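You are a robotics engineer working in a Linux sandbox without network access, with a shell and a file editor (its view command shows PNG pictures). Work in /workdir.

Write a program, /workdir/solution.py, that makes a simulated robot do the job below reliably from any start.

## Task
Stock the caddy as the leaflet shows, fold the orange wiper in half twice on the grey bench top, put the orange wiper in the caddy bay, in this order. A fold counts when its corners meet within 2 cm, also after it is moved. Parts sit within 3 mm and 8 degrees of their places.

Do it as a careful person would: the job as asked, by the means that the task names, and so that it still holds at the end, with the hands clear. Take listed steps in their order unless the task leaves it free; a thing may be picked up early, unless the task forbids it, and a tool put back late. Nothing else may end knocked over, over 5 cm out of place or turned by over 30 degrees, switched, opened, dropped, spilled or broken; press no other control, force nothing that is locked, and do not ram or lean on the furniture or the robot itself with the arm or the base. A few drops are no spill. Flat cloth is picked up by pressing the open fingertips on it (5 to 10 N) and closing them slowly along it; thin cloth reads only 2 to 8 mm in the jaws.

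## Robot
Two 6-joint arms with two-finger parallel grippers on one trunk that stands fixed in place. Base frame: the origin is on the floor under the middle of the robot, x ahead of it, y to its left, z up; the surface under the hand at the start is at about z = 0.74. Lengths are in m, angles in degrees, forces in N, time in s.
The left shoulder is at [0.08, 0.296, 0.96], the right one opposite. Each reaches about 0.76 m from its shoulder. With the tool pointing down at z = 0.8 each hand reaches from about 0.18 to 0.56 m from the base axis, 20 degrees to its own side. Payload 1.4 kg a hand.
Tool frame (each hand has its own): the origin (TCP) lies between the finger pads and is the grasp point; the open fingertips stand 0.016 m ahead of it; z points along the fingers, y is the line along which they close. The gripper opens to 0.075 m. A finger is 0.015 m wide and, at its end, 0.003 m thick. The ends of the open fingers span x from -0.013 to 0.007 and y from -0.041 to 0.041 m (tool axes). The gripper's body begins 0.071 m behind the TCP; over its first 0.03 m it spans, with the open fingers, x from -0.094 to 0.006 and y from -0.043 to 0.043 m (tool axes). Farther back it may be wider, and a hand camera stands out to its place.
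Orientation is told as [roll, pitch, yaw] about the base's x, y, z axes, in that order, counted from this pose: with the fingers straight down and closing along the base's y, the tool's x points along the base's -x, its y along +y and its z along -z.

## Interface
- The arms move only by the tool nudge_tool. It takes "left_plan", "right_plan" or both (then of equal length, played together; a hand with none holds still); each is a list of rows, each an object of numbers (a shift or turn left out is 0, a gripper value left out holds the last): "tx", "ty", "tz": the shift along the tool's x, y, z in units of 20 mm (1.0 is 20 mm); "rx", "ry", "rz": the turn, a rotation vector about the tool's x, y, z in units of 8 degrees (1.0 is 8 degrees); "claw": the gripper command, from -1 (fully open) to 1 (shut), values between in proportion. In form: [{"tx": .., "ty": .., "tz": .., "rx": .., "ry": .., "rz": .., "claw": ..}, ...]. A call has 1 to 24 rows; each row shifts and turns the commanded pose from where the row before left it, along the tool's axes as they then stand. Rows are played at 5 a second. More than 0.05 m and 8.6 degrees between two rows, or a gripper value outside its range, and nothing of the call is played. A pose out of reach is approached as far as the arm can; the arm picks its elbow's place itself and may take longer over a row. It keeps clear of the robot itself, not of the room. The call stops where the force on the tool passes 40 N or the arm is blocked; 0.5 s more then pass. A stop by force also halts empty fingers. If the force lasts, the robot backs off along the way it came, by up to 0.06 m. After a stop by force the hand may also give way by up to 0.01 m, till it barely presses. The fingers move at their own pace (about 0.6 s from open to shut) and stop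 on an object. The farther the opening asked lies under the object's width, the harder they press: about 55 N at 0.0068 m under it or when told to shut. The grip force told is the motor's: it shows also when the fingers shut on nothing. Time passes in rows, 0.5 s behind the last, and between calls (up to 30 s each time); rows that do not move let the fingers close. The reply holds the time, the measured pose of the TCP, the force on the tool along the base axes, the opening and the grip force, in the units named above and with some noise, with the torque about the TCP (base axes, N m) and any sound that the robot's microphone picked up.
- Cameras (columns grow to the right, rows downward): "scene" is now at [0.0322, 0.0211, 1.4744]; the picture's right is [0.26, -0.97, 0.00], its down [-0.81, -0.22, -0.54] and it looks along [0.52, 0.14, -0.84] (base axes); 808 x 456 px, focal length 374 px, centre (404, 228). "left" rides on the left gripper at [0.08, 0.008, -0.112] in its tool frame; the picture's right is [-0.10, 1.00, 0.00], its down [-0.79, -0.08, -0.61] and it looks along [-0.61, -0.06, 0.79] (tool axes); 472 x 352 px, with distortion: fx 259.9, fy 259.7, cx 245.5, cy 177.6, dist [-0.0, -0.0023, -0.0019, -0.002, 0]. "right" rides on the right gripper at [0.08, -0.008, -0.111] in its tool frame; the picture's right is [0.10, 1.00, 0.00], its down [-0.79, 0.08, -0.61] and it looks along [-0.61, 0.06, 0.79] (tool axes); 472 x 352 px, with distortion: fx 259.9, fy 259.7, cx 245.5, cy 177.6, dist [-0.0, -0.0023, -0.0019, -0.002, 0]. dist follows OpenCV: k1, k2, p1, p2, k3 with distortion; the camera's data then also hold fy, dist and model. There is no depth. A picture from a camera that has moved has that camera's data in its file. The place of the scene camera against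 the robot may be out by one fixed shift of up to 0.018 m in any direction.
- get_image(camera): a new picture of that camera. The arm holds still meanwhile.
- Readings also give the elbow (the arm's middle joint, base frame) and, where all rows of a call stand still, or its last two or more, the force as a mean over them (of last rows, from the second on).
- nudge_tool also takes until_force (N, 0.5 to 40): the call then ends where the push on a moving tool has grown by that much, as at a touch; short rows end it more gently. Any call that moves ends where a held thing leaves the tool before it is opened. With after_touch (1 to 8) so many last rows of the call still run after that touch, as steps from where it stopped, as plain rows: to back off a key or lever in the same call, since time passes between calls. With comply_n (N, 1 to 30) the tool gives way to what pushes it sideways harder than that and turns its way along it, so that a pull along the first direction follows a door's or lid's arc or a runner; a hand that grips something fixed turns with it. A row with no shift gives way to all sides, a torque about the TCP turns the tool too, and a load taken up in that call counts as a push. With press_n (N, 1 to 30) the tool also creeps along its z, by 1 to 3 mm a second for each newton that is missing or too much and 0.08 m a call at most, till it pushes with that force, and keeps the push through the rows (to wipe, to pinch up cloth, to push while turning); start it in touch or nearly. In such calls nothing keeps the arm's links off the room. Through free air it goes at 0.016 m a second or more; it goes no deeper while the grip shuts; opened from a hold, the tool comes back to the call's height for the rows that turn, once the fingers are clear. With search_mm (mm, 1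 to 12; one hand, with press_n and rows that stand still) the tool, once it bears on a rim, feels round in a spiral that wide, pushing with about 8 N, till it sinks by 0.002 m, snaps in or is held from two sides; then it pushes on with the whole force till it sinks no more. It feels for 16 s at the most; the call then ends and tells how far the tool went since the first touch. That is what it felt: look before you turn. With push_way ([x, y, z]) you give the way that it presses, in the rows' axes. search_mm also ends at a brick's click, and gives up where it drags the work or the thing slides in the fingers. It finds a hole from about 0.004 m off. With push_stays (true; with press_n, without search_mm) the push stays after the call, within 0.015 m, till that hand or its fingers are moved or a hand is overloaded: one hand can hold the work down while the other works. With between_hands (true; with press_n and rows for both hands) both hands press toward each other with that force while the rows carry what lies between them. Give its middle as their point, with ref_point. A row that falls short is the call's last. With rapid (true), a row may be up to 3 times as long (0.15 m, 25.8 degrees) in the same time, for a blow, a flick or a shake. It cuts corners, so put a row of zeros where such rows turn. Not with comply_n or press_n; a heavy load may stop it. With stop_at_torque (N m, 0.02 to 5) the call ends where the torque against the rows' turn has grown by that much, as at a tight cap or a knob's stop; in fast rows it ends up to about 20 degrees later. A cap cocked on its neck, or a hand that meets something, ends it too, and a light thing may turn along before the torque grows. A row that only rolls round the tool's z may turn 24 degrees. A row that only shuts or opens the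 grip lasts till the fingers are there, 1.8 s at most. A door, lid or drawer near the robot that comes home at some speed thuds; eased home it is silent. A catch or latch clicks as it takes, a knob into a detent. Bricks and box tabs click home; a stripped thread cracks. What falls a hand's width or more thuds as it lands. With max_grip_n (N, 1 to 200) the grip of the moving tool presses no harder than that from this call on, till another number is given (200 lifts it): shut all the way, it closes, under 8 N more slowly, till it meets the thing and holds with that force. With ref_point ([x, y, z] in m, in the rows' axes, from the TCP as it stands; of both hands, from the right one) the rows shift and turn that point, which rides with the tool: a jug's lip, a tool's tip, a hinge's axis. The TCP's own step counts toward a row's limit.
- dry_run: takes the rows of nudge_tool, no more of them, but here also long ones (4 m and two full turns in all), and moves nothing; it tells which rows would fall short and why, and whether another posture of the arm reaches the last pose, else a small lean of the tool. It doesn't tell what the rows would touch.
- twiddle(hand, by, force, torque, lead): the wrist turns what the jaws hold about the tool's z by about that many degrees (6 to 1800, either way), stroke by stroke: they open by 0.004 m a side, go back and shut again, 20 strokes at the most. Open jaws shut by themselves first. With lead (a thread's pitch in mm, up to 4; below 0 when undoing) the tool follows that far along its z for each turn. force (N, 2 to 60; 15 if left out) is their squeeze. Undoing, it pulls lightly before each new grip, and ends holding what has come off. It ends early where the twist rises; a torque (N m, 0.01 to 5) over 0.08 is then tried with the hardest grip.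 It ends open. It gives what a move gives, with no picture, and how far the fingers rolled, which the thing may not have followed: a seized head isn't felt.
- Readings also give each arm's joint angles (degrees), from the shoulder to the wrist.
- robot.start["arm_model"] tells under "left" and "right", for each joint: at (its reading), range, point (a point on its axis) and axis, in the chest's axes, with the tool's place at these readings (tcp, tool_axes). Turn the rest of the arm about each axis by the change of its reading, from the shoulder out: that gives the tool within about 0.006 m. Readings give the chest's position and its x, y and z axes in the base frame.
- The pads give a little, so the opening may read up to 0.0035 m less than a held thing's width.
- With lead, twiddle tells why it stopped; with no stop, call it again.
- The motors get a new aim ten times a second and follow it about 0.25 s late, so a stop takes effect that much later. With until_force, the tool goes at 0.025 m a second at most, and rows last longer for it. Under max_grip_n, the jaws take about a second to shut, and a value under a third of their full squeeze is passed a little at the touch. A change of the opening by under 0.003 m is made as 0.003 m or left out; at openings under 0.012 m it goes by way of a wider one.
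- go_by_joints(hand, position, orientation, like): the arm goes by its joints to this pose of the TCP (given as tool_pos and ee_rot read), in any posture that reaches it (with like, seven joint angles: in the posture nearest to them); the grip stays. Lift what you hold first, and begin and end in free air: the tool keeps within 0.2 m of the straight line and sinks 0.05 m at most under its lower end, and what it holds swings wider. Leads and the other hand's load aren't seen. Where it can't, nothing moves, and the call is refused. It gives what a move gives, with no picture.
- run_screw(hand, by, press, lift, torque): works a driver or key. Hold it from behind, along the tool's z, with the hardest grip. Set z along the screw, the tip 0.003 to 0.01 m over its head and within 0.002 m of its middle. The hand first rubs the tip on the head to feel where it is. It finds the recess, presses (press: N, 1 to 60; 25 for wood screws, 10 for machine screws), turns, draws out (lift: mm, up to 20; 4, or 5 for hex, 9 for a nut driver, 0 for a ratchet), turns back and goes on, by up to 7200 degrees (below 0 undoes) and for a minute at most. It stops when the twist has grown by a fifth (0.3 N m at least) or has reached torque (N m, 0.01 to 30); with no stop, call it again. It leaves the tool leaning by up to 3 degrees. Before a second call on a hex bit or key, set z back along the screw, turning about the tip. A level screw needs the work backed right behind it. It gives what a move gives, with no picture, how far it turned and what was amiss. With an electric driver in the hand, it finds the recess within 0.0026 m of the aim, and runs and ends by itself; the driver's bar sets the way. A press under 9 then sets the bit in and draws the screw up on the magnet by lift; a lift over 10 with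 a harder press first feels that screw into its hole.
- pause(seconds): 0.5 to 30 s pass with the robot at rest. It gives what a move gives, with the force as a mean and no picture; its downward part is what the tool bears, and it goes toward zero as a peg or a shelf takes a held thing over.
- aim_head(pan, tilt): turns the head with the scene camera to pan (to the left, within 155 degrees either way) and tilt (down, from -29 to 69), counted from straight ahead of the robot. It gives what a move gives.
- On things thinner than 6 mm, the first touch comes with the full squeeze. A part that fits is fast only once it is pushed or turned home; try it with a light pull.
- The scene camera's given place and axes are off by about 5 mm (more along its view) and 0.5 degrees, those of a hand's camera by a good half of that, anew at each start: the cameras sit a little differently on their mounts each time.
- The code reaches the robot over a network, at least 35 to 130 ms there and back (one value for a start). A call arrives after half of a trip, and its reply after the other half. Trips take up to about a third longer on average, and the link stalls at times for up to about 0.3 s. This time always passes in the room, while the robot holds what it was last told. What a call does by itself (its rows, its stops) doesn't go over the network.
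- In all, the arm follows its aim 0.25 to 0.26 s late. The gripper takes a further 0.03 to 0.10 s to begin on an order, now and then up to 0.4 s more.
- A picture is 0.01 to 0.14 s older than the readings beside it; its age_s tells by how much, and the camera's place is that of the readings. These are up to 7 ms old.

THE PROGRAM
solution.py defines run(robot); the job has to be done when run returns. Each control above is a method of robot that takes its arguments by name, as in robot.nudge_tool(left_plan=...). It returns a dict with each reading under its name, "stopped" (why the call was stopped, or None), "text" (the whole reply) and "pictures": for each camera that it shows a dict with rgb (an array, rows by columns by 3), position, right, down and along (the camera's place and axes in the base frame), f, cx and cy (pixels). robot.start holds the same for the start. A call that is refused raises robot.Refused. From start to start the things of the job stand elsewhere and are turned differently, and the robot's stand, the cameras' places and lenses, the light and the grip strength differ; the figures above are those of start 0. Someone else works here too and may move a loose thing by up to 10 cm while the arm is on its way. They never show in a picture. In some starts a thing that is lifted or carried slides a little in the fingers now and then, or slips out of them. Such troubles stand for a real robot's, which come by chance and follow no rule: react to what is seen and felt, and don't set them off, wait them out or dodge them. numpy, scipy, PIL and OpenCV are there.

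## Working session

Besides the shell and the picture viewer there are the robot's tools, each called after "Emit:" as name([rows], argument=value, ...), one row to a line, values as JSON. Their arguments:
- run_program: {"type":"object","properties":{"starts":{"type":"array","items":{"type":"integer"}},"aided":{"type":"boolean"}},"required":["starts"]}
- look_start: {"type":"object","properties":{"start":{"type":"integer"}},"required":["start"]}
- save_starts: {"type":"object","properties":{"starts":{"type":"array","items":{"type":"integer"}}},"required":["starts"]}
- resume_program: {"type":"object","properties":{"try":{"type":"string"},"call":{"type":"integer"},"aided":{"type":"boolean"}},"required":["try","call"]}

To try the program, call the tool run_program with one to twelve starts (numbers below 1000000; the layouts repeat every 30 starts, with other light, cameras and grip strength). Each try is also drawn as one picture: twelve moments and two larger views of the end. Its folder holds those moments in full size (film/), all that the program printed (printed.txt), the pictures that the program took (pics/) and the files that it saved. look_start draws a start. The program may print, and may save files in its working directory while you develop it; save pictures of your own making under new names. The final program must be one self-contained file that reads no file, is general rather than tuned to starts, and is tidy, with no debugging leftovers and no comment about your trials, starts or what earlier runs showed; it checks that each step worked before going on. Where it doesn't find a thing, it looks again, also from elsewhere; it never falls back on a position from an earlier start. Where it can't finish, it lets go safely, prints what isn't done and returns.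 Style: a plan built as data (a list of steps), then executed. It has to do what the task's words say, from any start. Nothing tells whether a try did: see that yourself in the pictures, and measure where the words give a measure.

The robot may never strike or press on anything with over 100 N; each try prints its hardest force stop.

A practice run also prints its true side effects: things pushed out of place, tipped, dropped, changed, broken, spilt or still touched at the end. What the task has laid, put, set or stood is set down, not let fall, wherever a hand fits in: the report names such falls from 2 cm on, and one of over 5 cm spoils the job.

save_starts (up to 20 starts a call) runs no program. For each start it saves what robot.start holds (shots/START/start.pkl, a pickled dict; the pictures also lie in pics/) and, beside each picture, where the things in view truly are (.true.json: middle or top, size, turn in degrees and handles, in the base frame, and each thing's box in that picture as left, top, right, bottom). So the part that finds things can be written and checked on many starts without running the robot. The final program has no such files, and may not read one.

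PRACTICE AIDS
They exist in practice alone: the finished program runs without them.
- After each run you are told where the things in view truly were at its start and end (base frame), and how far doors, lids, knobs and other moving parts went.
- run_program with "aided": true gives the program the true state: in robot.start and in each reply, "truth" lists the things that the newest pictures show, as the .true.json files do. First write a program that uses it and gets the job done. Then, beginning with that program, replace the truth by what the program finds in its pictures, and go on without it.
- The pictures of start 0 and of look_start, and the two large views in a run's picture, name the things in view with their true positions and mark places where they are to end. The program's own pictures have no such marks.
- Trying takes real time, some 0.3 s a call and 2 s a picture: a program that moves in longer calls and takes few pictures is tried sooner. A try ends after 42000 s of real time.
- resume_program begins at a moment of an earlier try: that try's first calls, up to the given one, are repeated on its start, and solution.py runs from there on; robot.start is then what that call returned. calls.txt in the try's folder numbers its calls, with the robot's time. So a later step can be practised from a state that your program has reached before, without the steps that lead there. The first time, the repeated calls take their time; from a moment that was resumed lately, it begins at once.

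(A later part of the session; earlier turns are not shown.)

```bash
cd /workdir/dev; cat src/66_folding.py
```

```text
# ---------------------------------------------------------------- folding the wiper

HALF_SIDE = WIPER_SIDE / 2
TAUT = 0.003
# For a number of plies: how deep their edge is gathered, how high the finger on them stands, and the weight on the fingers.
GATHERS = {1: (0.032, 0.0014, 4.5), 2: (0.036, 0.0038, 4.5), 4: (0.06, 0.0065, 5.0)}
# Stations of a held edge: how far it is inward of its place, and how high.
DRAWING = [(0.292, 0.303), (0.231, 0.256), (0.165, 0.216), (0.099, 0.161), (0.05, 0.099), (0.017, 0.047), (0, 0.008)]
TRAILING = [(0.215, 0.165), (0.19, 0.128), (0.15, 0.112), (0.11, 0.095), (0.07, 0.068), (0.03, 0.035), (0, 0.012)]
# Stretches of the ways over the second fold and into the bay, each with the hand's roll, turn and lean at its end.
FLIPPING = [([(0.26, 0.05), (0.23, 0.088), (0.173, 0.11), (0.121, 0.1)], (35, 30, 15)),
            ([(0.073, 0.067)], (50, 25, 10)),
            ([(0.046, 0.04), (0.029, 0.026), (0.021, 0.014)], (60, 0, 0))]
INTO_BAY = [([(0.15, 0.19, 0.1)], (20, 0, 0)),
            ([(0.15, 0.145, 0.1), (0.14, 0.122, 0.09), (0.12, 0.1, 0.072), (0.098, 0.078, 0.052), (0.076, 0.056, 0.034)], (30, 5, 0)),
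            ([(0.056, 0.036, 0.016), (0.04, 0.018, 0)], (30, 0, 0))]
END_GAP, CREEP, STOW_GAP = 0.03, -0.003, 0.018
CORNER_OPENING, INSETS = 0.036, {"left": 0.003, "right": 0.005}
MATCHED, APART = (0.009, 0.011, 0.014, 0.017), 0.019


@dataclass
class Hem:
    """An edge of the wiper with a corner for each hand. The cloth lies ahead of it, or behind it if it is mirrored."""

    corners: dict
    mirrored: bool = False

    @classmethod
    def near(cls, outline, heading=180):
        """The side of a four-sided outline that faces a heading."""
        return cls({hand: outline.frame[(outline.frame @ level(heading - 45 * side)).argmax()] for hand, side in SIDE.items()})

    @classmethod
    def running(cls, corner, heading, length, mirrored=False):
        return cls({"left": corner, "right": corner + length * level(heading)}, mirrored)

    @property
    def middle(self):
        return np.mean(list(self.corners.values()), 0)

    @property
    def length(self):
        return np.linalg.norm(self.corners["right"] - self.corners["left"])

    @property
    def along(self):
        return unit(self.corners["right"] - self.corners["left"])

    @property
    def inward(self):
        return np.cross(UP, self.along) * (-1 if self.mirrored else 1)


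def smooth_hem(outline, far, depth, within):
    """The near or far hem, if it has its full length and the cloth lies smooth for a depth behind it."""
    for left, right in permutations(outline.corners, 2):
        hem = Hem({"left": left.point, "right": right.point}, far)
        offsets = (outline.points[outline.sure] - hem.middle) @ np.c_[hem.along, hem.inward]
        along, inward = offsets[offsets[:, 1] < depth].T
        flaws = [abs(hem.length - WIPER_SIDE), left.blunt, right.blunt, np.abs(np.minimum(HALF_SIDE - np.abs(along), inward)).max()]
        if hem.along[1] < -0.75 and max(flaws) < 0.1: dbg('hem', far, np.round(flaws, 3), round(outline.area / WIPER_SIDE**2, 2))  #dbg
        if hem.along[1] < -0.75 and max(flaws) < within:
            return hem


def near_hem(outline, within=0.02):
    return smooth_hem(outline, False, 0.04, within)


def gather(edge, inward, facing, plies):
    """A pinch that takes all plies at a point of an edge: one fingertip pins them, the other sweeps along the bench."""
    depth, rise, weight = GATHERS[plies]
    place = edge + (depth - 0.008) / 2 * inward + (BENCH_Z - WIPER_Z + 0.0008 + 0.33 * rise) * UP
    return Pinch(place, inward, depth + 0.008, inward * (depth + 0.008) / 2, facing, rise=rise, weight=weight)


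def edge_gathers(hem, hand, inset):
    inside = SIDE[hand] * hem.along
    return [gather(hem.corners[hand] + (gap + inset) * inside, hem.inward, facing * inside, 1) for facing, gap in ((1, 0.006), (-1, 0.021))]


def middle_pleats(line, hand):
    """Pleats that raise the end of a line across the cloth."""
    inside = SIDE[hand] * line.along
    return [Pinch(line.corners[hand] + gap * inside, level(heading_of(line.inward) + turn), facing=facing * inside, cost=(turn / 10) ** 2)
            for facing, gap in ((1, 0.01), (-1, 0.024)) for turn in (0, -15, 15, -30, 30) if facing == SIDE[hand]]


def hem_holds(room, hem, pinches_at):
    """Holds for both hands at the ends of an edge, or None."""
    if hem is None or min(corner[0] for corner in hem.corners.values()) < room.front + 0.008:
        return None
    holds, cost = best_holds(room, {hand: pinches_at(hem, hand) for hand in SIDE})
    dbg('chosen', cost, holds and [(round(h.heading), h.lean) for h in holds.values()])  #dbg
    return holds if cost < 40 else None


def ends_on(outline, line):
    """A line across the cloth, with its ends on the outline."""
    along, across = ((outline.points - line.middle) @ np.c_[line.along, line.inward]).T
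    ends = {hand: along[(np.abs(across) < 0.015) & (side * along < 0)] for hand, side in SIDE.items()}
    return Hem({hand: line.middle + line.along * np.median(np.r_[each, 0]) for hand, each in ends.items()})


def middle_line(room, outline):
    """The line across the middle of the open cloth, measured from the hem that trailed, and the holds for its ends; or None."""
    hem = room.trailed is not None and smooth_hem(outline, room.trailed == 0, HALF_SIDE + 0.02, 0.023)
    if hem:
        middle = ends_on(outline, Hem({hand: corner + HALF_SIDE * hem.inward - 0.014 * level(0) for hand, corner in hem.corners.items()}))
        holds = hem_holds(room, middle, middle_pleats)
        return holds and (middle, holds)


def lies_flat(rig, room, outline):
    """Whether the cloth lies open and square, where the hands can take it."""
    return bool(outline.area > 0.83 * WIPER_SIDE**2 and middle_line(room, outline))


def lies_halved(rig, room, outline, within=0.022):
    return bool(outline.misfit(HALF_SIDE + 0.005, WIPER_SIDE) < within and Hem.near(outline).length > 1.5 * HALF_SIDE)


def lies_stacked(rig, room, outline):
    """Whether the cloth lies folded twice, with its corners together."""
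    return outline.misfit(HALF_SIDE, HALF_SIDE) < 0.04 and corners_apart(rig, room, outline) < APART


def lies_in_bay(rig, room, outline):
    offsets = carry(np.linalg.inv(room.caddy), outline.points) - BAY_MIDDLE
    return np.abs(offsets[:, :2]).max() < BAY_HALF + 0.008 and lies_stacked(rig, room, outline)


def corner_offsets(outline, hem, corner, depth, within=0.025):
    """How far inward of a hem's expected corner its edge and, for a depth, its side show; None for what is hidden."""
    offsets = (outline.points[outline.sure] - hem.corners[corner]) @ np.c_[hem.inward, SIDE[corner] * hem.along]
    found = [None, None]
    for axis, last in enumerate((0.075, depth)):
        run = offsets[:, 1 - axis] - (found[0] or 0)
        near = (np.abs(offsets[:, axis]) < within) & (run > 0.006) & (run < last)
        if near.sum() > 10:
            found[axis] = np.median(offsets[near, axis])
    dbg('edge off', corner, found)  #dbg
    return found


def sight_edge(rig, edge, within=0.025, depth=0.045):
    """The edge with its corners where the hands' cameras show them."""
    corners = {}
    for hand, corner in edge.corners.items():
        across, along = corner_offsets(Outline(rig.look(hand), corner), edge, hand, depth, within)
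        corners[hand] = corner + (across or 0) * edge.inward + (along or 0) * SIDE[hand] * edge.along
    return replace(edge, corners=corners)


def take_hem(rig, room, hem, holds, sighted=True):
    """Take an edge, sighted again from close by; tells the holds and where each lies from its corner, along the edge and inward."""
    if holds is None:
        raise Trouble("the hands cannot take the wiper where it lies")
    hover_over(rig, room, holds, 0.04)
    seen = sight_edge(rig, hem) if sighted else hem
    holds = {hand: hold.moved(pose_of(seen.corners[hand] - hem.corners[hand])) for hand, hold in holds.items()}
    caught = pinch_up(rig, holds)
    again = {hand: hold.moved(pose_of(0.009 * SIDE[hand] * hem.along)) for hand, hold in holds.items() if hand not in caught}
    if again:
        hover_over(rig, room, again, 0.025)
        caught |= close_on(rig, again)
    holds = {hand: caught[hand] for hand in SIDE}
    offsets = {hand: (hold.pinch.at(0) - seen.corners[hand]) @ np.c_[seen.along, seen.inward] for hand, hold in holds.items()}
    return holds, {hand: offset - [SIDE[hand] * TAUT, 0] for hand, offset in offsets.items()}


def hinged(along):
    """The stiffness of hands that turn most easily about an edge."""
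    return np.r_[6 - 5.5 * along[:2] ** 2, 3]


def tracks_over(place, offsets, stations):
    """Ways for both hands through stations: distances inward of their places on an edge, and heights."""
    return {hand: place.corners[hand] + offset @ [place.along, place.inward] + np.asarray(stations) @ [place.inward, UP] for hand, offset in offsets.items()}


def axes_of(holds):
    return {hand: hold.axes for hand, hold in holds.items()}


def hang_and_lay(rig, room, hem, axes, offsets, place, stations):
    """Lift a held edge to the first station over a place and go through the others; tells the hands' axes for that place."""
    turn = turn_about_z(wrapped(heading_of(place.along) - heading_of(hem.along)))
    axes, tracks = {hand: turn[:3, :3] @ each for hand, each in axes.items()}, tracks_over(place, offsets, stations)
    carry_wiper(rig, room, {hand: track[0] for hand, track in tracks.items()}, axes, stiffness=hinged(unit(hem.along + place.along)))
    rig.look('scene'); W('hanging'); ST('hang')  #dbg
    lead_wiper(rig, room, {hand: track[1:] for hand, track in tracks.items()}, axes, stiffness=hinged(place.along))
    return axes


def open_along(rig, way, weight, opening=0.04, hands=SIDE):
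    """Open the hands while they move along a way by half of their opening, and lift them."""
    [rig.look(hand) for hand in hands]; ST('down')  #dbg
    openings = line(0.003, opening, 8)
    rig.press({hand: [shifted(rig.arms[hand].pose, each / 2 * way) for each in openings] for hand in hands},
              dict.fromkeys(hands, [weight * (0.7 * way - UP)] * len(openings)), dict.fromkeys(hands, openings))
    lift_off(rig, dict.fromkeys(hands, weight), 0.045)


def draw_back(rig, room, near, holds):
    """Hang the open cloth from its near hem and lay it out toward the robot."""
    place = Hem.running(working_corner(room) + [0.006, 0.015, 0], -92, WIPER_SIDE)
    holds, offsets = take_hem(rig, room, near, holds)
    axes = hang_and_lay(rig, room, near, axes_of(holds), offsets, place, DRAWING)
    ends = tracks_over(place, offsets, [0, BENCH_Z - WIPER_Z])
    touch_down(rig, {hand: at_tip(end, axes[hand]) for hand, end in ends.items()}, dict.fromkeys(SIDE, 3.0))
    open_along(rig, -place.inward, 3.0)
    room.trailed = 0


def turn_over(rig, room, near, holds, sighted=True):
    """Hang the open cloth from its near hem and lay it out away from the robot, so that the other hem comes near."""
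    place = Hem.running(working_corner(room) + [0.31, -0.005, 0.012], -90, min(near.length + 0.025, WIPER_SIDE), mirrored=True)
    holds, offsets = take_hem(rig, room, near, holds, sighted)
    hang_and_lay(rig, room, near, axes_of(holds), offsets, place, DRAWING)
    let_go(rig, room)
    room.trailed = 180


def fold_first(rig, room, outline):
    """Lift the cloth by its middle line until the halves hang, and lay them down with their corners toward the robot."""
    if not lies_flat(rig, room, outline):
        raise Trouble("the wiper does not lie flat")
    middle, holds = middle_line(room, outline)
    dbg_flat()  #dbg
    place = Hem.running(working_corner(room) + [0.15, -0.015, 0], -90, WIPER_SIDE, mirrored=True)
    holds, offsets = take_hem(rig, room, middle, holds, sighted=False)
    hang_and_lay(rig, room, middle, axes_of(holds), offsets, place, TRAILING)
    open_along(rig, -place.inward, 0.0)
    room.lowest, room.goes = {}, []


def corner_pleats(hem, corners):
    """Pleats along a hem that take the top ply alone, near its corners."""
    ways = {hand: SIDE[hand] * hem.along for hand in corners}
    return {hand: [Pinch(corner + 0.016 * hem.inward + (0.012 + CORNER_OPENING / 2) * ways[hand], ways[hand], CORNER_OPENING,
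                         ways[hand] * CORNER_OPENING / 2, hem.inward, weight=6.0)] for hand, corner in corners.items()}


def move_corners(rig, room, holds, shifts):
    """Pinch up corners of the top ply, shift them, and smooth the pleats out again."""
    hover_over(rig, room, holds, 0.025)
    holds = {hand: hold.moved(pose_of(shifts[hand])) for hand, hold in pinch_up(rig, holds).items()}
    if holds:
        tracks = {hand: [hold.pinch.at(0) + 0.022 * UP - shifts[hand] / 2, hold.pinch.at(0) + 0.015 * UP] for hand, hold in holds.items()}
        lead_wiper(rig, room, tracks, axes_of(holds), step=0.012)
        weights, openings = dict.fromkeys(holds, 6.0), line(0.003, CORNER_OPENING + 0.004, 10)
        misses = touch_down(rig, {hand: hold.pose(0) for hand, hold in holds.items()}, weights)
        rig.press({hand: [shifted(hold.pose(0), misses[hand] - each / 2 * hold.pinch.way) for each in openings] for hand, hold in holds.items()},
                  {hand: [-3 * hold.pinch.way - weights[hand] * UP] * len(openings) for hand, hold in holds.items()},
                  dict.fromkeys(holds, openings))
        lift_off(rig, weights, 0.035)


def in_turns(rig, room, pinches):
    """Holds for the pinches: for both hands at once if there is room, else for one while the other is out of the way."""
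    holds = len(pinches) == 2 and best_holds(room, pinches)[0]
    if holds:
        yield holds
        return
    for hand, some in pinches.items():
        if gap(rig.arms[other(hand)].pose, park_pose(other(hand)))[0] > 0.05:
            park(rig, room, [other(hand)])
        yield choose_holds(room, {hand: some}, rig.arms[other(hand)].balls)


def near_corners(room, outline, hands, plies):
    """The near hem of the folded cloth, and its corners for some hands at the height of the top ply."""
    z = room.floor(outline.middle) + 0.001 * plies
    hem = Hem.near(Outline(outline.view, z=z))
    return hem, {hand: hem.corners[hand] for hand in hands}


def sight_plies(rig, room, outline, hands, plies):
    """For the folded cloth's near corners: the top ply's corner and the outline's tip, from close by."""
    (hem, corners), found = near_corners(room, outline, hands, plies), {}
    for holds in in_turns(rig, room, corner_pleats(hem, corners)):
        hover_over(rig, room, holds, 0.045, FULL_OPENING)
        found |= {hand: ply_corners(rig.look(hand), corners[hand], np.array([hem.inward, SIDE[hand] * hem.along])) for hand in holds}
    return found


def pat_corners(rig, room, outline, hands, plies):
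    """Press down the folded cloth's near corners, which curl up where they were held."""
    hem, corners = near_corners(room, outline, hands, plies)
    ways = {hand: SIDE[hand] * hem.along for hand in hands}
    pinches = {hand: [Pinch(corner + 0.018 * hem.inward + 0.025 * ways[hand] + 0.002 * UP, ways[hand], 0.025, facing=hem.inward)]
               for hand, corner in corners.items()}
    for holds in in_turns(rig, room, pinches):
        weights = dict.fromkeys(holds, 4.0)
        hover_over(rig, room, holds, 0.04)
        touch_down(rig, {hand: hold.pose() for hand, hold in holds.items()}, weights)
        lift_off(rig, weights, 0.04)
    rig.look('left'); ST('patted')  #dbg


def match_corners(rig, room, outline):
    """Bring the top ply's near corners onto the ones that show below them, or that did so before."""
    hem = Hem.near(outline)
    for within in MATCHED:
        tops = {}
        for hand, (tops[hand], tip) in sight_plies(rig, room, outline, SIDE, 2).items():
            if hand not in room.lowest or np.linalg.norm(tip - tops[hand]) > 0.006:
                room.lowest[hand] = tip
        misses = {hand: room.lowest[hand] + INSETS[hand] * SIDE[hand] * hem.along - top for hand, top in tops.items()}
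        shifts, worst = {hand: miss + 0.003 * hem.inward for hand, miss in misses.items()}, max(map(np.linalg.norm, misses.values()))
        dbg_plies(hem, WIPER_Z, tops, shifts, worst, room)  #dbg
        if worst < within:
            return pat_corners(rig, room, outline, SIDE, 2)
        if worst < 0.08 and within != MATCHED[-1]:
            for holds in in_turns(rig, room, corner_pleats(hem, tops)):
                move_corners(rig, room, holds, shifts)
    raise Trouble("the wiper's corners do not meet")


def reopen(rig, room, outline):
    """Open the cloth that lies folded in half by the corners of its top ply."""
    hem = Hem({hand: top for hand, (top, _) in sight_plies(rig, room, outline, SIDE, 2).items()})
    turn_over(rig, room, hem, choose_holds(room, corner_pleats(hem, hem.corners)), sighted=False)


def corners_apart(rig, room, outline):
    """How far the corners of the twice folded cloth lie apart, as far as they show or did so before."""
    top, tip = sight_plies(rig, room, outline, ["left"], 4)["left"]
    dbg_apart(room, outline, top, tip)  #dbg
    return pdist(np.array([top, tip, room.lowest.get("left", tip)])[:, :2]).max()


def side_edge(outline, hand):
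    """The folded cloth's edge on a hand's side, from its near corner to its far one."""
    edge = Hem.near(outline, 90 * SIDE[hand])
    return Hem({"left": edge.corners[other(hand)], "right": edge.corners[hand]}, mirrored=hand == "left")


def sight_corner(rig, hand, edge, depth=0.045):
    """The edge moved to where a hand's camera shows its near corner."""
    across, along = corner_offsets(Outline(rig.look(hand), edge.corners["left"], edge.middle[2]), edge, "left", depth)
    shift = (across or 0) * edge.inward + (along or 0) * edge.along
    return replace(edge, corners={each: point + shift for each, point in edge.corners.items()})


def rolled(axes, roll, turn=0, lean=0):
    """Axes of a hand that has rolled about the edge that it holds, its back toward the left, and then turned and leaned."""
    rolling = Rotation.from_rotvec(roll * level(heading_of(axes[:, 1]) + 90), degrees=True)
    return (Rotation.from_euler("zy", [turn, -lean], degrees=True) * rolling).as_matrix() @ axes


def slip_off(rig, hand, opening):
    """Open a hand with its lower finger at rest, and draw it back, out from under the edge that it held."""
    rig.look(hand); ST('down')  #dbg
    _, across, ahead = rig.arms[hand].pose[:3, :3].T
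    rig.shift({hand: opening / 2 * across * np.sign(across[2])}, jaws={hand: opening}, rest=2)
    rig.shift({hand: -0.06 * ahead}, step=0.012)


def stays_behind(view, edge):
    """Whether a ply still lies on the bench beside the fingers that have gathered an edge."""
    depth = (tip_of(view.tool) - edge.middle) @ edge.inward
    places = edge.corners["left"] + Chart((0.01, depth - 0.024), (0.025, depth - 0.015), 0.002).points(0)[..., :2] @ [edge.along, edge.inward]
    dbg_behind(view, places)  #dbg
    return view.sample(view.project(places), wiper_cover(view)).mean() > 0.4


def take_edge(rig, room, hand, edge, inset, plies):
    """Gather all plies of an edge at an inset from its near corner; tells the hand's axes and the inset as it came about."""
    pinch = gather(edge.corners["left"] + inset * edge.along, edge.inward, edge.along, plies)
    holds = choose_holds(room, {hand: [pinch]}, rig.arms[other(hand)].balls)
    hover_over(rig, room, holds, 0.04)
    seen = sight_corner(rig, hand, edge)
    ST('taking')  #dbg
    hold = close_on(rig, {hand: holds[hand].moved(pose_of(seen.middle - edge.middle))})[hand]
    tip = hold.pinch.at(0)
    if stays_behind(rig.look(hand), seen):
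        back = {hand: tip - 0.01 * seen.inward + np.outer([0.025, 0.012], UP)}
        lead_wiper(rig, room, back, {hand: rolled(hold.axes, 30 * SIDE[hand])}, stiffness=hinged(seen.along))
        slip_off(rig, hand, 0.035)
        raise Trouble("the fingers did not catch all plies")
    return hold.axes, (tip - seen.corners["left"]) @ seen.along


def fold_second(rig, room, outline):
    """Take the doubled cloth's right end and bring it over onto the left one."""
    goal = side_edge(outline, "left")
    park(rig, room, ["left"])
    axes, inset = take_edge(rig, room, "right", side_edge(outline, "right"), END_GAP, 2)
    for stations, angles in FLIPPING:
        track = goal.corners["left"] + (inset + CREEP) * goal.along + np.array(stations) @ [goal.inward, UP]
        lead_wiper(rig, room, {"right": track}, {"right": rolled(axes, *angles)}, stiffness=hinged(goal.along), step=0.02, rest=2)
        if stations is not FLIPPING[-1][0]:
            goal = sight_corner(rig, "right", goal, 0.03)
    rig.settle({"right": at_tip(track[-1], rig.arms["right"].pose[:3, :3])}, within=0.003, tries=1)
    dbg('aims', goal.corners["left"], track[-1], tips(rig))  #dbg
    slip_off(rig, "right", 0.016)
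    pat_corners(rig, room, look_over(rig, room), ["left"], 4)


def stow_wiper(rig, room, outline):
    """Hang the folded cloth from its open edge, close to its four corners, and lay it out in the bay from right to left."""
    edge = side_edge(Outline(outline.view, z=room.floor(outline.middle) + 0.002), "left")
    axes, inset = take_edge(rig, room, "left", edge, STOW_GAP, 4)
    ST('closed')  #dbg
    corner = at_height(carry(room.caddy, BAY_MIDDLE + [-HALF_SIDE / 2, HALF_SIDE / 2, 0]), BAY_Z)
    place = Hem.running(corner, heading_of(room.caddy[:3, 0]), HALF_SIDE, mirrored=True)
    axes = rolled(axes, 0, heading_of(place.along) - heading_of(edge.along))
    for stations, angles in INTO_BAY:
        track = place.corners["left"] + inset * place.along + np.array(stations) @ [place.inward, UP, place.along]
        if stations is INTO_BAY[0][0]:
            carry_wiper(rig, room, {"left": track[0]}, {"left": rolled(axes, *angles)}, stiffness=hinged(place.along))
        else:
            lead_wiper(rig, room, {"left": track}, {"left": rolled(axes, *angles)}, stiffness=hinged(place.along), step=0.02)
        rig.look('left'); ST('stage')  #dbg
    slip_off(rig, "left", 0.035)
    room.lowest = {}
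    pat_corners(rig, room, look_over(rig, room), ["left"], 4)
```

```bash
cd /workdir/dev; cat src/62_handling.py; cat e10.py; cat X.py; cat RR.sh
```

```text
# ---------------------------------------------------------------- handling the wiper

PLEAT_OPENING = 0.040
SHUT = 0.0
MOST_ROLL = 0.3
# Openings of the jaws: empty, the least with a good hold, the most with one ply, the most with any cloth.
EMPTY, THINNEST, ONE_PLY, THICKEST = 0.0002, 0.0008, 0.0031, 0.018


@dataclass
class Pinch:
    """A grip on flat cloth: the place between the open fingertips and the way from the first to the second.

    Fingertips that stand on the cloth draw its top ply into a pleat; on the bench astride a corner they
    gather all plies. The hand moves by drift while its fingers close. facing, if given,
    tells which way round the hand has to stand. The second fingertip stands higher than the first by rise.
    """

    place: np.ndarray
    way: np.ndarray
    opening: float = PLEAT_OPENING
    drift: np.ndarray = field(default_factory=lambda: np.zeros(3))
    facing: np.ndarray = None
    cost: float = 0.0
    rise: float = 0.0
    weight: float = 7.0

    def at(self, opening):
        return self.place + self.drift * max(1 - opening / self.opening, 0)

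    def moved(self, motion):
        turn = motion[:3, :3]
        return replace(self, place=carry(motion, self.place), way=turn @ self.way, drift=turn @ self.drift,
                       facing=None if self.facing is None else turn @ self.facing)


@dataclass
class Hold:
    """A pinch and the hand's heading and lean for it."""

    pinch: Pinch
    heading: float
    lean: float
    cost: float = 0.0

    @property
    def axes(self):
        return tool_axes(self.heading, self.lean)

    def pose(self, opening=FULL_OPENING):
        span = np.clip(opening + 0.003, 0.016, self.pinch.opening)
        roll = np.cross(self.pinch.way, UP) * min(self.pinch.rise / span, MOST_ROLL)
        return at_tip(self.pinch.at(opening), Rotation.from_rotvec(roll).as_matrix() @ self.axes)

    def moved(self, motion):
        return replace(self, pinch=self.pinch.moved(motion), heading=self.heading + heading_of(motion[:3, 0]))


def tips(rig, hands=SIDE):
    return {hand: tip_of(rig.arms[hand].pose) for hand in hands}


def holds_for(room, hand, pinch):
    """The ways in which a hand can take a pinch, each with the arm's balls there."""
    holds = [Hold(replace(pinch, facing=level(heading)), heading, lean, pinch.cost + (lean / 25) ** 2)
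             for heading in wrapped(heading_of(pinch.way) + np.array([-90, 90])) for lean in range(-20, 56, 5)
             if pinch.facing is None or pinch.facing @ level(heading) > -1e-6]
    poses = np.array([[hold.pose(), hold.pose(0), shifted(hold.pose(), 0.04 * UP)] for hold in holds])
    points, axes = poses[..., :3, 3], poses[..., :3, :3]
    fits = room.arms[hand].reaches(points, axes, 0.012, 5).all(1)
    twists = wrapped(heading_of(axes[..., 1]) - 90 - heading_of(points - arm_root(hand)))
    balls = [arm_balls(hand, points[:, k], axes[:, k], pinch.opening * (k != 1)) for k in range(poses.shape[1])]
    costs = crowding(np.min([room.clearance(each) for each in balls], 0), 0.015) + ((twists / 70) ** 4).max(1)
    return [(replace(holds[k], cost=holds[k].cost + costs[k]), [(middles[k], radii) for middles, radii in balls])
            for k in np.flatnonzero(fits & (costs < 100))]


def best_holds(room, pinches, idle=None):
    """The cheapest holds, out of several pinches for each hand, that keep the arms apart; and their cost.

    idle holds the balls of an arm that stays where it is.
    """
    options = [[option for pinch in some for option in holds_for(room, hand, pinch)] for hand, some in pinches.items()]
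    choices = [(sum(hold.cost for hold, _ in each), *zip(*each)) for each in product(*options)]
    best, least = None, 200
    for cost, holds, balls in sorted(choices, key=lambda choice: choice[0]):
        if cost < least:
            cost += crowding(min(map(balls_apart, balls[0], repeat(idle) if idle else balls[1])) - 0.012, 0.025)
        if cost < least:
            best, least = dict(zip(pinches, holds)), cost
    return best, least


def choose_holds(room, pinches, idle=None):
    holds, cost = best_holds(room, pinches, idle)
    if holds is None:
        raise Trouble("the hands cannot take the wiper where it lies")
    dbg('chosen', round(cost, 1), [(round(h.heading), h.lean, h.pinch.place[:2]) for h in holds.values()])  #dbg
    return holds


def hover_over(rig, room, holds, height, opening=None):
    travel(rig, room, {hand: shifted(hold.pose(), height * UP) for hand, hold in holds.items()},
           jaws={hand: opening or hold.pinch.opening for hand, hold in holds.items()})


def touch_down(rig, poses, weights):
    """Bring fingertips straight down until they press with their weights; returns how far off they are."""
    rig.settle({hand: shifted(pose, 0.009 * UP) for hand, pose in poses.items()}, within=0.002, step=0.02)
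    rig.press({hand: [shifted(pose, z * UP) for z in (0.006, 0.003, 0.001, 0, 0)] for hand, pose in poses.items()},
              {hand: [-share * weights[hand] * UP for share in (0, 0, 0, 0.5, 1)] for hand in poses})
    misses = {hand: tips(rig)[hand] - tip_of(pose) for hand, pose in poses.items()}
    dbg('touch', {hand: (np.round(1e3 * misses[hand], 1), rig.arms[hand].force) for hand in poses})  #dbg
    return {hand: np.clip(miss, (-0.01, -0.01, -0.004), (0.01, 0.01, 0.03)) for hand, miss in misses.items()}


def lift_off(rig, weights, height=0.025, opening=None):
    """Take the weights off the fingertips before they rise, so that they do not skid."""
    rises, shares = (0, 0, 0.003, 0.01, height), (0.6, 0.2, 0, 0, 0)
    rig.press({hand: [shifted(rig.arms[hand].pose, rise * UP) for rise in rises] for hand in weights},
              {hand: [-share * weight * UP for share in shares] for hand, weight in weights.items()},
              None if opening is None else dict.fromkeys(weights, [opening] * len(rises)))


def pinch_up(rig, holds):
    """Press the fingertips on the cloth, close them along it and lift; returns the holds that caught it, as they came about."""
    weights = {hand: hold.pinch.weight for hand, hold in holds.items()}
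    misses = touch_down(rig, {hand: hold.pose() for hand, hold in holds.items()}, weights)
    for until, push in ((0.014, 3.3), (SHUT, 1.6)):
        for _ in range(3):
            count = int(max(max(rig.arms[hand].opening for hand in holds) - until, 0) / 0.0036) + 1
            openings = {hand: line(rig.arms[hand].opening, until, count) for hand in holds}
            ways = {hand: [shifted(hold.pose(each), misses[hand]) if hold.pinch.drift.any() else hold.pose() for each in openings[hand]]
                    for hand, hold in holds.items()}
            forces = {hand: [push * unit(hold.pinch.drift) - weights[hand] * UP] * count for hand, hold in holds.items()}
            if not rig.press(ways, forces, openings):
                break
    lift_off(rig, weights, opening=SHUT)
    [rig.look(hand) for hand in holds]; W('closed')  #dbg
    dbg('closed', [rig.arms[hand].opening for hand in holds])  #dbg
    return {hand: hold.moved(pose_of(at_height(misses[hand], 0))) for hand, hold in holds.items()
            if THINNEST <= rig.arms[hand].opening < THICKEST}


def close_on(rig, holds):
    caught = pinch_up(rig, holds)
    if len(caught) < len(holds):
        raise Trouble("the fingers did not catch the wiper")
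    return caught


def lead_wiper(rig, room, tracks, ends, shares=None, step=0.025, **options):
    """Lead fingertips along equally long lists of points while the hands turn toward end axes."""
    wishes = {}
    for hand, track in tracks.items():
        start = rig.arms[hand].pose
        end = at_tip(track[-1], ends[hand])
        shares = line(0, 1, len(track)) if shares is None else shares
        wishes[hand] = [at_tip(point, turning(hand, start, end, share)) for point, share in zip(track, shares)]
    follow(rig, room, wishes, step=step, **options)
    if any(rig.arms[hand].opening < EMPTY for hand in tracks):
        raise Trouble("the wiper slipped out of the fingers")


def line(start, end, count):
    return np.linspace(start, end, count + 1)[1:]


def carry_wiper(rig, room, tops, axes, **options):
    """Lift the held cloth and bring the fingertips to their tops, turning it on the way."""
    starts = tips(rig, tops)
    first, last = (np.mean(list(each.values()), 0) for each in (starts, tops))
    shares = line(0, 1, 10)
    late, early = np.clip(1.6 * shares - 0.6, 0, 1), np.minimum(2 * shares, 1)
    across, up = (late, early) if last[2] > first[2] + 0.05 else (shares, shares**3)
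    middles = first + (last - first) * np.c_[across, across, up]
    tracks = {}
    for hand in tops:
        out, goal = starts[hand] - first, tops[hand] - last
        turns = heading_of(out) + wrapped(heading_of(goal) - heading_of(out)) * across
        spans = line(np.linalg.norm(out[:2]), np.linalg.norm(goal[:2]), len(shares))
        tracks[hand] = middles + level(turns) * spans[:, None] + shares[:, None] * goal[2] * UP
    lead_wiper(rig, room, tracks, axes, across, step=0.03, rest=3, **options)


def span_of(rig):
    return np.linalg.norm(np.subtract(*tips(rig).values()))


def park(rig, room, hands=SIDE):
    travel(rig, room, {hand: park_pose(hand) for hand in hands})


def look_over(rig, room):
    """The wiper's outline with the hands out of the way; where it does not show, the head looks round."""
    park(rig, room)
    outline = None
    for pan in (0, -25, 25):
        if pan:
            rig.take(rig.robot.aim_head(pan=pan, tilt=HEAD_TILT))
        with suppress(Trouble):
            outline = Outline(rig.look("scene"))
            break
    if pan:
        rig.take(rig.robot.aim_head(pan=0, tilt=HEAD_TILT))
    if outline is None:
        raise Trouble("the wiper is not found")
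    dbg_survey(outline)  #dbg
    if not pan and (room.floor(outline.points) == BENCH_Z).all():
        follow_caddy(rig, room, outline.view)
    return outline


def let_go(rig, room, hands=SIDE):
    """Bring held cloth down well within the bench's edge, open the hands and take them out of the way."""
    holding = {hand: tip for hand, tip in tips(rig, hands).items() if rig.arms[hand].opening < THICKEST and tip[2] > WIPER_Z + 0.035}
    with suppress(Trouble):
        if holding:
            inward = max(room.front + 0.15 - min(tip[0] for tip in holding.values()), 0) * level(0)
            tracks = {hand: [tip + inward / 2, *line(tip + inward, at_height(tip + inward, WIPER_Z + 0.02), 4)] for hand, tip in holding.items()}
            lead_wiper(rig, room, tracks, {hand: rig.arms[hand].pose[:3, :3] for hand in holding})
    rig.shift(dict.fromkeys(hands, 0.003 * UP), jaws=dict.fromkeys(hands, PLEAT_OPENING), rest=2)
    park(rig, room, hands)
def run(robot):
    first,ids=ARGS
    rig,caddy=dev_setup(robot,False); rig.look('scene'); room=dev_room(caddy,rig.arms); _D.ids=ids; _D.tag='start'
    dbg('DONE',execute([replace(s,tries=1,back_to=None) for s in make_plan()[-first:]],rig,room))
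"""X.py template 'args' RUN call : build an experiment for a resume; IDS are worked out from the log"""
import sys,re,subprocess,numpy as np
t,a,run,call=sys.argv[1:5]; ids=[1,2,3,0]
for l in open(f'../runs/{run}/log.txt'):
    m=re.match(r'\[\d+s c(\d+) t[\d.]+\] wiper flat (\[\[.*?\]\])',l)
    if m and int(m[1])<=int(call):
        c=np.array(eval(m[2])); near=np.argsort(c[:,0])[:2]; far=np.argsort(c[:,0])[2:]; nl,nr=sorted(near,key=lambda k:-c[k,1]); fl,fr=sorted(far,key=lambda k:-c[k,1]); ids=[int(k) for k in (fl,nl,nr,fr)]
open('cur.py','w').write(open(t).read().replace('ARGS',a).replace('IDS',str(ids)))
subprocess.run(['python3','build.py','cur.py',run.split('start')[1]])
#!/bin/bash
# RR.sh N : outcome digest of the last N runs
cd /workdir/runs; for R in $(ls -d $1_*); do echo -n "$R: "; python3 - $R <<'PY'
import re,sys
out=[];err=''
for l in open(sys.argv[1]+'/log.txt'):
    m=re.match(r'\[\d+s c(\d+) t([\d.]+)\] (.*)',l)
    if not m: continue
    c,t,x=m.groups()
    e=re.match(r'# (\w+) fold1 err \[([\d. e-]+)\] all ([\d.]+)',x)
    if e: err={'fold1':'/'.join(str(round(1e3*float(v))) for v in e[2].split()),'fold2':str(round(1e3*float(e[3]))),'align':'/'.join(str(round(1e3*float(v))) for v in e[2].split()),**dict.fromkeys(('stow','tidy','bay'),str(round(1e3*float(e[3]))))}.get(e[1],'')
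    if x.startswith('TROUBLE'): out.append('!'+' '.join(x.split()[2:])[-22:].replace(' ','_'))
    if x.startswith('RESULT'):
        _,n,ok=x.split()[:3]; out.append(n+(f'({err})' if err else '')+('+' if ok=='True' else '-')+(f'c{c}' if ok=='True' else ''))
print(' '.join(out),'t',t)
PY
done
```

```bash
cd /workdir/dev; cat src/60_wiper.py; cat src/64_spreading.py
```

```text
# ---------------------------------------------------------------- seeing the wiper

WIPER_SIDE = 0.292
WIPER_Z = BENCH_Z + 0.002
WIPER_CHART = Chart((0.10, -0.85), (0.90, 0.40), 0.001)


def wiper_cover(view):
    """For each pixel the share that the wiper takes up."""
    red, green, blue = np.moveaxis(view.smooth + 5, -1, 0)
    orange = (red > 2.0 * blue) & (red > 1.45 * green) & (green > 1.27 * blue)
    core = ndimage.binary_opening(orange, np.ones((4, 4)))
    if core.sum() < 250:
        raise Trouble("the wiper is not seen")
    warm = view.rgb[..., 1] - view.rgb[..., 2]
    usual = blurred(warm * core, 4) / np.maximum(blurred(core, 4), 1e-6)
    usual = np.where(ndimage.binary_dilation(core, iterations=12), usual, np.inf)
    return np.where(core, 1, np.clip(warm / np.maximum(usual, 0.5 * np.median(warm[core])), 0, 1)).astype(np.float32)


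@dataclass
class Corner:
    """Where two straight stretches of an outline meet: their directions from there, their lengths."""

    point: np.ndarray
    ways: np.ndarray
    lengths: np.ndarray
    blunt: float
    index: int

    @property
    def angle(self):
        return np.degrees(np.arccos(self.ways[0] @ self.ways[1]))


def line_through(points):
    """The middle and direction of the line that fits points, and their greatest distance from it."""
    offsets = points - points.mean(0)
    way = np.linalg.svd(offsets, full_matrices=False)[2][0]
    return points.mean(0), way * np.sign(way @ offsets[-1]), np.abs(np.cross(offsets, way)[:, 2]).max()


def crossing(a, a_way, b, b_way):
    return a + a_way * np.cross(b - a, b_way)[2] / np.cross(a_way, b_way)[2]


class Outline:
    """The wiper's outline as if it all lay at one height, counter-clockwise from above.

    With near, it is the outline of the piece that shows most around that point.
    """

    def __init__(self, view, near=None, z=WIPER_Z):
        self.view, pixels = view, view.project(WIPER_CHART.points(z))
        self.seen = ~cover(view, grow=3, arms=False)(WIPER_CHART.points(z))
        mask = (view.sample(pixels, blurred(wiper_cover(view), 0.5)) > 0.5) & self.seen
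        around = True if near is None else np.linalg.norm(WIPER_CHART.points(near[2]) - near, axis=-1) < 0.07
        self.mask = ndimage.binary_fill_holes(largest_patch(mask, around))
        if self.mask.sum() < 1000:
            raise Trouble("the wiper is not on the bench")
        border = cv2.findContours(self.mask.astype(np.uint8), cv2.RETR_EXTERNAL, cv2.CHAIN_APPROX_NONE)[0][0]
        places = ndimage.gaussian_filter1d(WIPER_CHART.place(border[:, 0, ::-1]), 1.5, axis=0, mode="wrap")
        run = np.cumsum(np.linalg.norm(places - np.roll(places, 1, 0), axis=1))
        even = np.arange(0, run[-1], 0.001)
        self.points = np.c_[np.stack([np.interp(even, run, each) for each in places.T], 1), np.full(len(even), z)]
        self.sure = WIPER_CHART.read(ndimage.minimum_filter(self.seen, 7), self.points) > 0.5
        self.sure &= ~cover(view)(self.points)
        self.area = self.mask.sum() * WIPER_CHART.cell**2
        self.middle = at_height(WIPER_CHART.place(np.argwhere(self.mask).mean(0)), z)

    def farthest(self, heading):
        return self.points[(self.points @ level(heading)).argmax()]

    def inward_at(self, tip):
        """The heading from a tip of the outline into the cloth."""
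        gaps = np.linalg.norm(self.points - tip, axis=1)
        return heading_of(self.points[gaps < gaps.min() + 0.03].mean(0) - tip)

    @cached_property
    def depth(self):
        return ndimage.distance_transform_edt(self.mask) * WIPER_CHART.cell

    @cached_property
    def corners(self):
        before, after = (unit(np.roll(self.points, shift, 0) - self.points) for shift in (20, -20))
        bend = np.degrees(np.arctan2(np.cross(-before, after)[:, 2], -(before * after).sum(1)))
        corners = []
        for index in np.flatnonzero((bend == ndimage.maximum_filter1d(bend, 41, mode="wrap")) & (bend > 45)):
            sides = [(index + way * np.arange(8, 320)) % len(bend) for way in (1, -1)]
            if not all(self.sure[side[5:22]].all() for side in sides):
                continue
            lengths = [max(n for n in range(20, 313, 4) if n == 20 or line_through(self.points[side[:n]])[2] < 0.004)
                       for side in sides]
            (a, a_way, _), (b, b_way, _) = (line_through(self.points[side[:min(n, 50)]]) for side, n in zip(sides, lengths))
            point = crossing(a, a_way, b, b_way)
            corners.append(Corner(point, np.array([a_way, b_way]), (np.array(lengths) + 8) / 1000,
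                                  np.linalg.norm(self.points - point, axis=1).min(), index))
        return corners

    @cached_property
    def frame(self):
        """The corners of the four straight lines that fit best, counter-clockwise."""
        corners = np.c_[cv2.boxPoints(cv2.minAreaRect(self.points[:, :2].astype(np.float32))), [self.middle[2]] * 4]
        corners = corners[np.argsort(heading_of(corners - self.middle))]
        for reach in (0.04, 0.015, 0.008):
            lines = []
            for start, side in zip(corners, np.roll(corners, -1, 0) - corners):
                share = (self.points - start) @ side / (side @ side)
                near = (np.abs(share - 0.5) < 0.42) & (np.abs(np.cross(self.points - start, unit(side))[:, 2]) < reach)
                lines.append(line_through(self.points[near])[:2] if near.sum() > 20 else (start, unit(side)))
            corners = np.array([crossing(*lines[k - 1], *lines[k]) for k in range(4)])
        return corners

    def misfit(self, length, width):
        """By how much the outline departs from a rectangle of this size."""
        sides = np.roll(self.frame, -1, 0) - self.frame
        lengths = np.linalg.norm(sides, axis=1)
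        outside = np.cross(self.points[:, None] - self.frame, unit(sides))[..., 2].max(1)
        skew = abs(unit(sides[0] - sides[2]) @ (sides[1] - sides[3])) / 2
        dbg('misfit', lengths, round(outside.max(), 4), round(outside.min(), 4), round(skew, 4))  #dbg
        return max(min(np.abs(lengths - np.roll([length, width] * 2, k)).max() for k in (0, 1)),
                   outside.max(), -outside.min() / 2, skew / 2)


PLY_CHART = Chart((-0.03, -0.03), (0.09, 0.07), 0.00075)
# The step in shade that marks a ply's edge; what a cell of the outline is worth as one; the cost of a bend and of a cell of depth.
PLY_STEP, PLY_RIM, PLY_BEND, PLY_DEPTH = 0.01, 0.08, 0.15, 0.12


def best_runs(gains):
    """For each cell the most that can be gained on a fairly straight way from there to the last column."""
    runs = gains.copy()
    for column in reversed(range(gains.shape[1] - 1)):
        ahead = runs[:, column + 1]
        runs[:, column] += np.maximum(ahead, ndimage.maximum_filter1d(ahead, 3) - PLY_BEND)
    return runs


def ply_corners(view, corner, ways):
    """The top ply's corner near a corner of the folded wiper, and the tip of the outline that lies farthest from it.

    ways are the directions of the two edges from that corner. The top ply's edges run
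    along the outline, or within it as sharp steps from shade to light.
    """
    offsets = PLY_CHART.points(0)[..., :2]
    places = corner + offsets @ ways
    pixels, hidden = view.project(places), cover(view, grow=3, arms=False)(places)
    cloth = largest_patch(ndimage.binary_fill_holes(view.sample(pixels, blurred(wiper_cover(view), 0.5)) > 0.5) & ~hidden)
    if cloth.sum() < 1500:
        raise Trouble("the wiper's corner is not seen")
    depth, shade = ndimage.distance_transform_edt(cloth | hidden), np.log(view.sample(pixels)[..., 0] + 20)
    scores = -PLY_DEPTH * np.cumsum(cloth, 1)
    for turned in (np.asarray, np.transpose):
        slope = ndimage.gaussian_filter(turned(shade), (1.1, 3.0), order=(1, 0))
        sharp = np.clip((slope - ndimage.median_filter(slope, (9, 1))) / PLY_STEP, 0, 1) - 0.6
        gains = np.select([turned(hidden), turned(depth) > 3.5, turned(depth) > 0], [0, sharp, PLY_RIM - 0.02 * (turned(depth) - 1)], -1)
        scores = scores + turned(best_runs(gains))
    top = places[cloth][scores[cloth].argmax()]
    tips = [places[cloth][(offsets[cloth] @ shares).argmin()] for shares in ([1, 0.45], [0.45, 1])]
    return top, max(tips, key=lambda tip: np.linalg.norm(tip - top))


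# ---------------------------------------------------------------- spreading the wiper out

SIDE_GAP = 0.04
TIP_DEPTH = 0.019
DIAGONAL = WIPER_SIDE * np.sqrt(2)
# Ways of fingertips that lay cloth out, from hanging free to lying: the distance to go and the height, in lengths of the cloth.
LONG_WAY = [(1.22, 1.1), (1.02, 0.93), (0.79, 0.78), (0.53, 0.53), (0.27, 0.27)]


def working_corner(room):
    """Where the near left corner of the wiper is to lie: beside the caddy, in reach of both hands."""
    return np.array([max(room.front + 0.015, 0.275), min(room.caddy[1, 3] - CADDY_HALF[1] - SIDE_GAP, 0), WIPER_Z])


def pleats_near(room, outline, tip, inset=0.011):
    """For some directions the pleat nearest to a tip that has both fingertips on the cloth."""
    places = Chart(tip - 0.1, tip + 0.1, 0.002).points(WIPER_Z).reshape(-1, 3)
    places[:, 0] = np.maximum(places[:, 0], max(room.front + 0.012, 0.262))
    pinches = []
    for way in level(outline.inward_at(tip) + np.arange(-75, 90, 30)):
        draw = way * PLEAT_OPENING / 2
        inside = np.minimum(*(WIPER_CHART.read(outline.depth, places + side * draw) for side in (-1, 1)))
        costs = np.linalg.norm(places - tip, axis=1) + 5 * np.maximum(inset - inside, 0)
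        pinches.append(Pinch(places[costs.argmin()], way, drift=draw, cost=costs.min() / 0.01))
    return pinches


def gathers_near(room, outline, tip):
    """For some directions the pinch that stands astride a tip and pushes its edges together."""
    offsets = outline.points[np.linalg.norm(outline.points - tip, axis=1) < 0.03] - tip
    pinches = []
    for turn, facing in product((0, -15, 15, -30, 30), (1, -1)):
        ahead, across = level(outline.inward_at(tip) + turn + np.array([0, 90]))
        depth = TIP_DEPTH - 0.004 * facing
        sides = offsets[offsets @ ahead < depth + 0.002] @ across
        place = at_height(tip + (depth - 0.008) * ahead + across * (sides.min() + sides.max()) / 2, BENCH_Z)
        pinches.append(Pinch(place, across, max(np.ptp(sides), 0.02) + 0.016, 0.008 * ahead, facing * ahead,
                             (turn / 12) ** 2, weight=4.5))
    return pinches


def take_tips(rig, room, outline, wanted, pinches_near):
    """Pinch tips of the outline where a look from close by shows them; tells the heading of the cloth from each hand's own."""
    idle = next((arm.balls for hand, arm in rig.arms.items() if hand not in wanted), None)
    pinches = {hand: pinches_near(room, outline, tip) for hand, tip in wanted.items()}
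    holds = choose_holds(room, pinches, idle)
    hover_over(rig, room, holds, 0.06)
    for hand, tip in wanted.items():
        closer = Outline(rig.look(hand), holds[hand].pinch.place)
        near = np.linalg.norm(closer.points - tip, axis=1) < 0.035
        if not near.any():
            raise Trouble("the wiper is not where it was")
        nearest = np.flatnonzero(near)[(closer.points[near] @ level(outline.inward_at(tip))).argmin()]
        dbg('closer', hand, tip[:2], np.round(1e3 * (closer.points[nearest] - tip)[:2]), closer.sure[nearest])  #dbg
        if closer.sure[nearest] and pinches_near is gathers_near:
            pinches[hand] = gathers_near(room, closer, closer.points[nearest])
        elif closer.sure[nearest]:
            pinches[hand] = [pinch.moved(pose_of(closer.points[nearest] - tip)) for pinch in pinches[hand]]
        pinches[hand] = [replace(pinch, facing=level(holds[hand].heading)) for pinch in pinches[hand]
                         if pinch.facing is None or pinch.facing @ level(holds[hand].heading) > 0]
    holds = choose_holds(room, pinches, idle)
    hover_over(rig, room, holds, 0.03)
    close_on(rig, holds)
    return {hand: outline.inward_at(tip) - holds[hand].heading for hand, tip in wanted.items()}


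def take_one_ply(rig, room, hand, heading, choices):
    """Pinch the tip that points toward a heading; again and in other ways while that takes no ply or several."""
    for left, pinches_near in reversed(list(enumerate(reversed(choices)))):
        outline = Outline(rig.look("scene"))
        try:
            twists = take_tips(rig, room, outline, {hand: outline.farthest(heading)}, pinches_near)
            if rig.arms[hand].opening < ONE_PLY or not left:
                return twists
        except Trouble:
            if not left:
                raise
        let_go(rig, room, [hand])


def track_to(end, heading, length, way):
    return np.array([at_height(end - length * back * level(heading), WIPER_Z + length * up) for back, up in way] + [end])


def stretch(rig):
    """Draw the hands apart until the cloth between them is taut."""
    gain = 1
    while gain > 0.011 and span_of(rig) < DIAGONAL - 0.03:
        before = span_of(rig)
        rig.shift({"right": 0.022 * level(-90)}, step=0.012)
        gain = span_of(rig) - before
        dbg('stretch', round(before, 3), round(gain, 3), [arm.force[1] for arm in rig.arms.values()], [arm.opening for arm in rig.arms.values()])  #dbg


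def lay_out(rig, room, twists, end, heading, length):
    """Lift held cloth of a length until it hangs free and draw it out toward a heading, with the hands turned to let it trail.

    The left hand, or else the right one, comes down at the end; two hands keep the cloth taut between them.
    """
    track, both = track_to(end, heading, length, LONG_WAY), len(twists) == 2
    track[0, 2] = max(track[0, 2], WIPER_Z + 0.31)
    aside, axes = {"left": 0 * UP, "right": both * span_of(rig) * level(-90)}, {}
    for hand, twist in twists.items():
        radials = heading_of(track + aside[hand] - arm_root(hand))
        trail, most = heading + 180 + 45 * both * SIDE[hand] * np.cos(np.radians(heading)), 100 - np.ptp(radials) / 2
        axes[hand] = tool_axes(radials.mean() + np.clip(wrapped(trail - twist - radials.mean()), -most, most), 0)
    carry_wiper(rig, room, {hand: track[0] + aside[hand] for hand in twists}, axes)
    if both:
        stretch(rig)
        aside["right"] = (span_of(rig) - 0.004) * level(-90)
    rig.look('scene'); W('hanging')  #dbg
    lead_wiper(rig, room, {hand: track[1:] + aside[hand] for hand in twists}, axes)


def unfold(rig, room, heading):
    """Open the cloth corner by corner: what trails behind when it is drawn out is one of its own corners."""
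    start, length = working_corner(room) + 0.015 * UP, DIAGONAL - TIP_DEPTH
    for count in range(5):
        twists = take_one_ply(rig, room, "right", heading, (gathers_near, pleats_near))
        lay_out(rig, room, twists, start + [0.12, -0.07 - length, 0], -90, length - 0.02)
        offsets = Outline(rig.look("scene")).points - tips(rig)["right"]
        trailing = offsets[np.linalg.norm(offsets, axis=1).argmax()]
        heading = heading_of(trailing)
        dbg('# drawn', np.linalg.norm(trailing)); W('drawn')  #dbg
        if np.linalg.norm(trailing) > length - 0.055 - 0.015 * count:
            break
        let_go(rig, room)
    else:
        raise Trouble("the wiper does not fall open")
    twists |= take_one_ply(rig, room, "left", heading, (gathers_near, pleats_near))
    lay_out(rig, room, twists, start + [0.02, -0.03, 0], 180, DIAGONAL / 2)
    let_go(rig, room, ["right"])
    rig.look('scene'); dbg('# triangle'); W('triangle')  #dbg
    twists |= take_one_ply(rig, room, "right", 0, [partial(pleats_near, inset=inset) for inset in (0.02, 0.04, 0.011)])
    lay_out(rig, room, twists, working_corner(room) + [0.29, -0.02, 0.02], 0, 0.255)
    let_go(rig, room)
    room.trailed = 180


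def tip_cost(room, corner):
    """How little a tip of the outline promises to be one of the cloth's own corners."""
    return corner.blunt / 0.01 + abs(corner.angle - 90) / 20 + 0.03 / corner.lengths.min() + 5 * (corner.point[0] < room.front)


def fetch_back(rig, room, outline):
    """Take cloth that lies on the caddy, or where its tips cannot be had, to the free part of the bench."""
    places = outline.middle + np.r_[np.zeros((1, 3)), 0.04 * level(np.arange(0, 360, 60))] + 0.006 * UP
    pleats = [Pinch(place, level(heading), cost=1e3 * np.sum((place - outline.middle) ** 2))
              for place in places[WIPER_CHART.read(outline.depth, places) > 0.015] for heading in range(0, 180, 30)]
    holds = choose_holds(room, {"right": pleats}, rig.arms["left"].balls)
    hover_over(rig, room, holds, 0.05)
    close_on(rig, holds)
    lay_out(rig, room, {"right": 90 - holds["right"].heading}, working_corner(room) + [0.12, -0.3, 0.015], -90, 0.22)
    let_go(rig, room)


def spread_wiper(rig, room, outline):
    """One go at getting the cloth flat, by the means that its outline and the goes so far suggest."""
    room.trailed = None
    clean, goes = near_hem(outline, 0.03), room.goes
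    near = clean or Hem({hand: outline.farthest(180 - 50 * side) for hand, side in SIDE.items()})
    is_open = outline.area > 0.62 * WIPER_SIDE**2 and near.length > 0.19 and (len(goes) < 5 or "unfold" in goes[-5:])
    holds = is_open and hem_holds(room, near, partial(edge_gathers, inset=0 if clean else 0.008))
    if outline.middle[1] > room.caddy[1, 3] - CADDY_HALF[1] or not holds and goes[-4:] == ["unfold"] * 4:
        goes.append("fetch")
        fetch_back(rig, room, outline)
    elif not goes and lies_halved(rig, room, outline, 0.045):
        goes.append("reopen")
        reopen(rig, room, outline)
    elif holds and clean and goes[-2:] != ["draw back"] * 2:
        goes.append("draw back")
        draw_back(rig, room, near, holds)
    elif holds:
        goes.append("turn over")
        turn_over(rig, room, near, holds)
    else:
        best = min(outline.corners, key=lambda corner: tip_cost(room, corner), default=None)
        goes.append("unfold")
        unfold(rig, room, heading_of(best.point - outline.middle) if goes[:-1] and best else -125)
```

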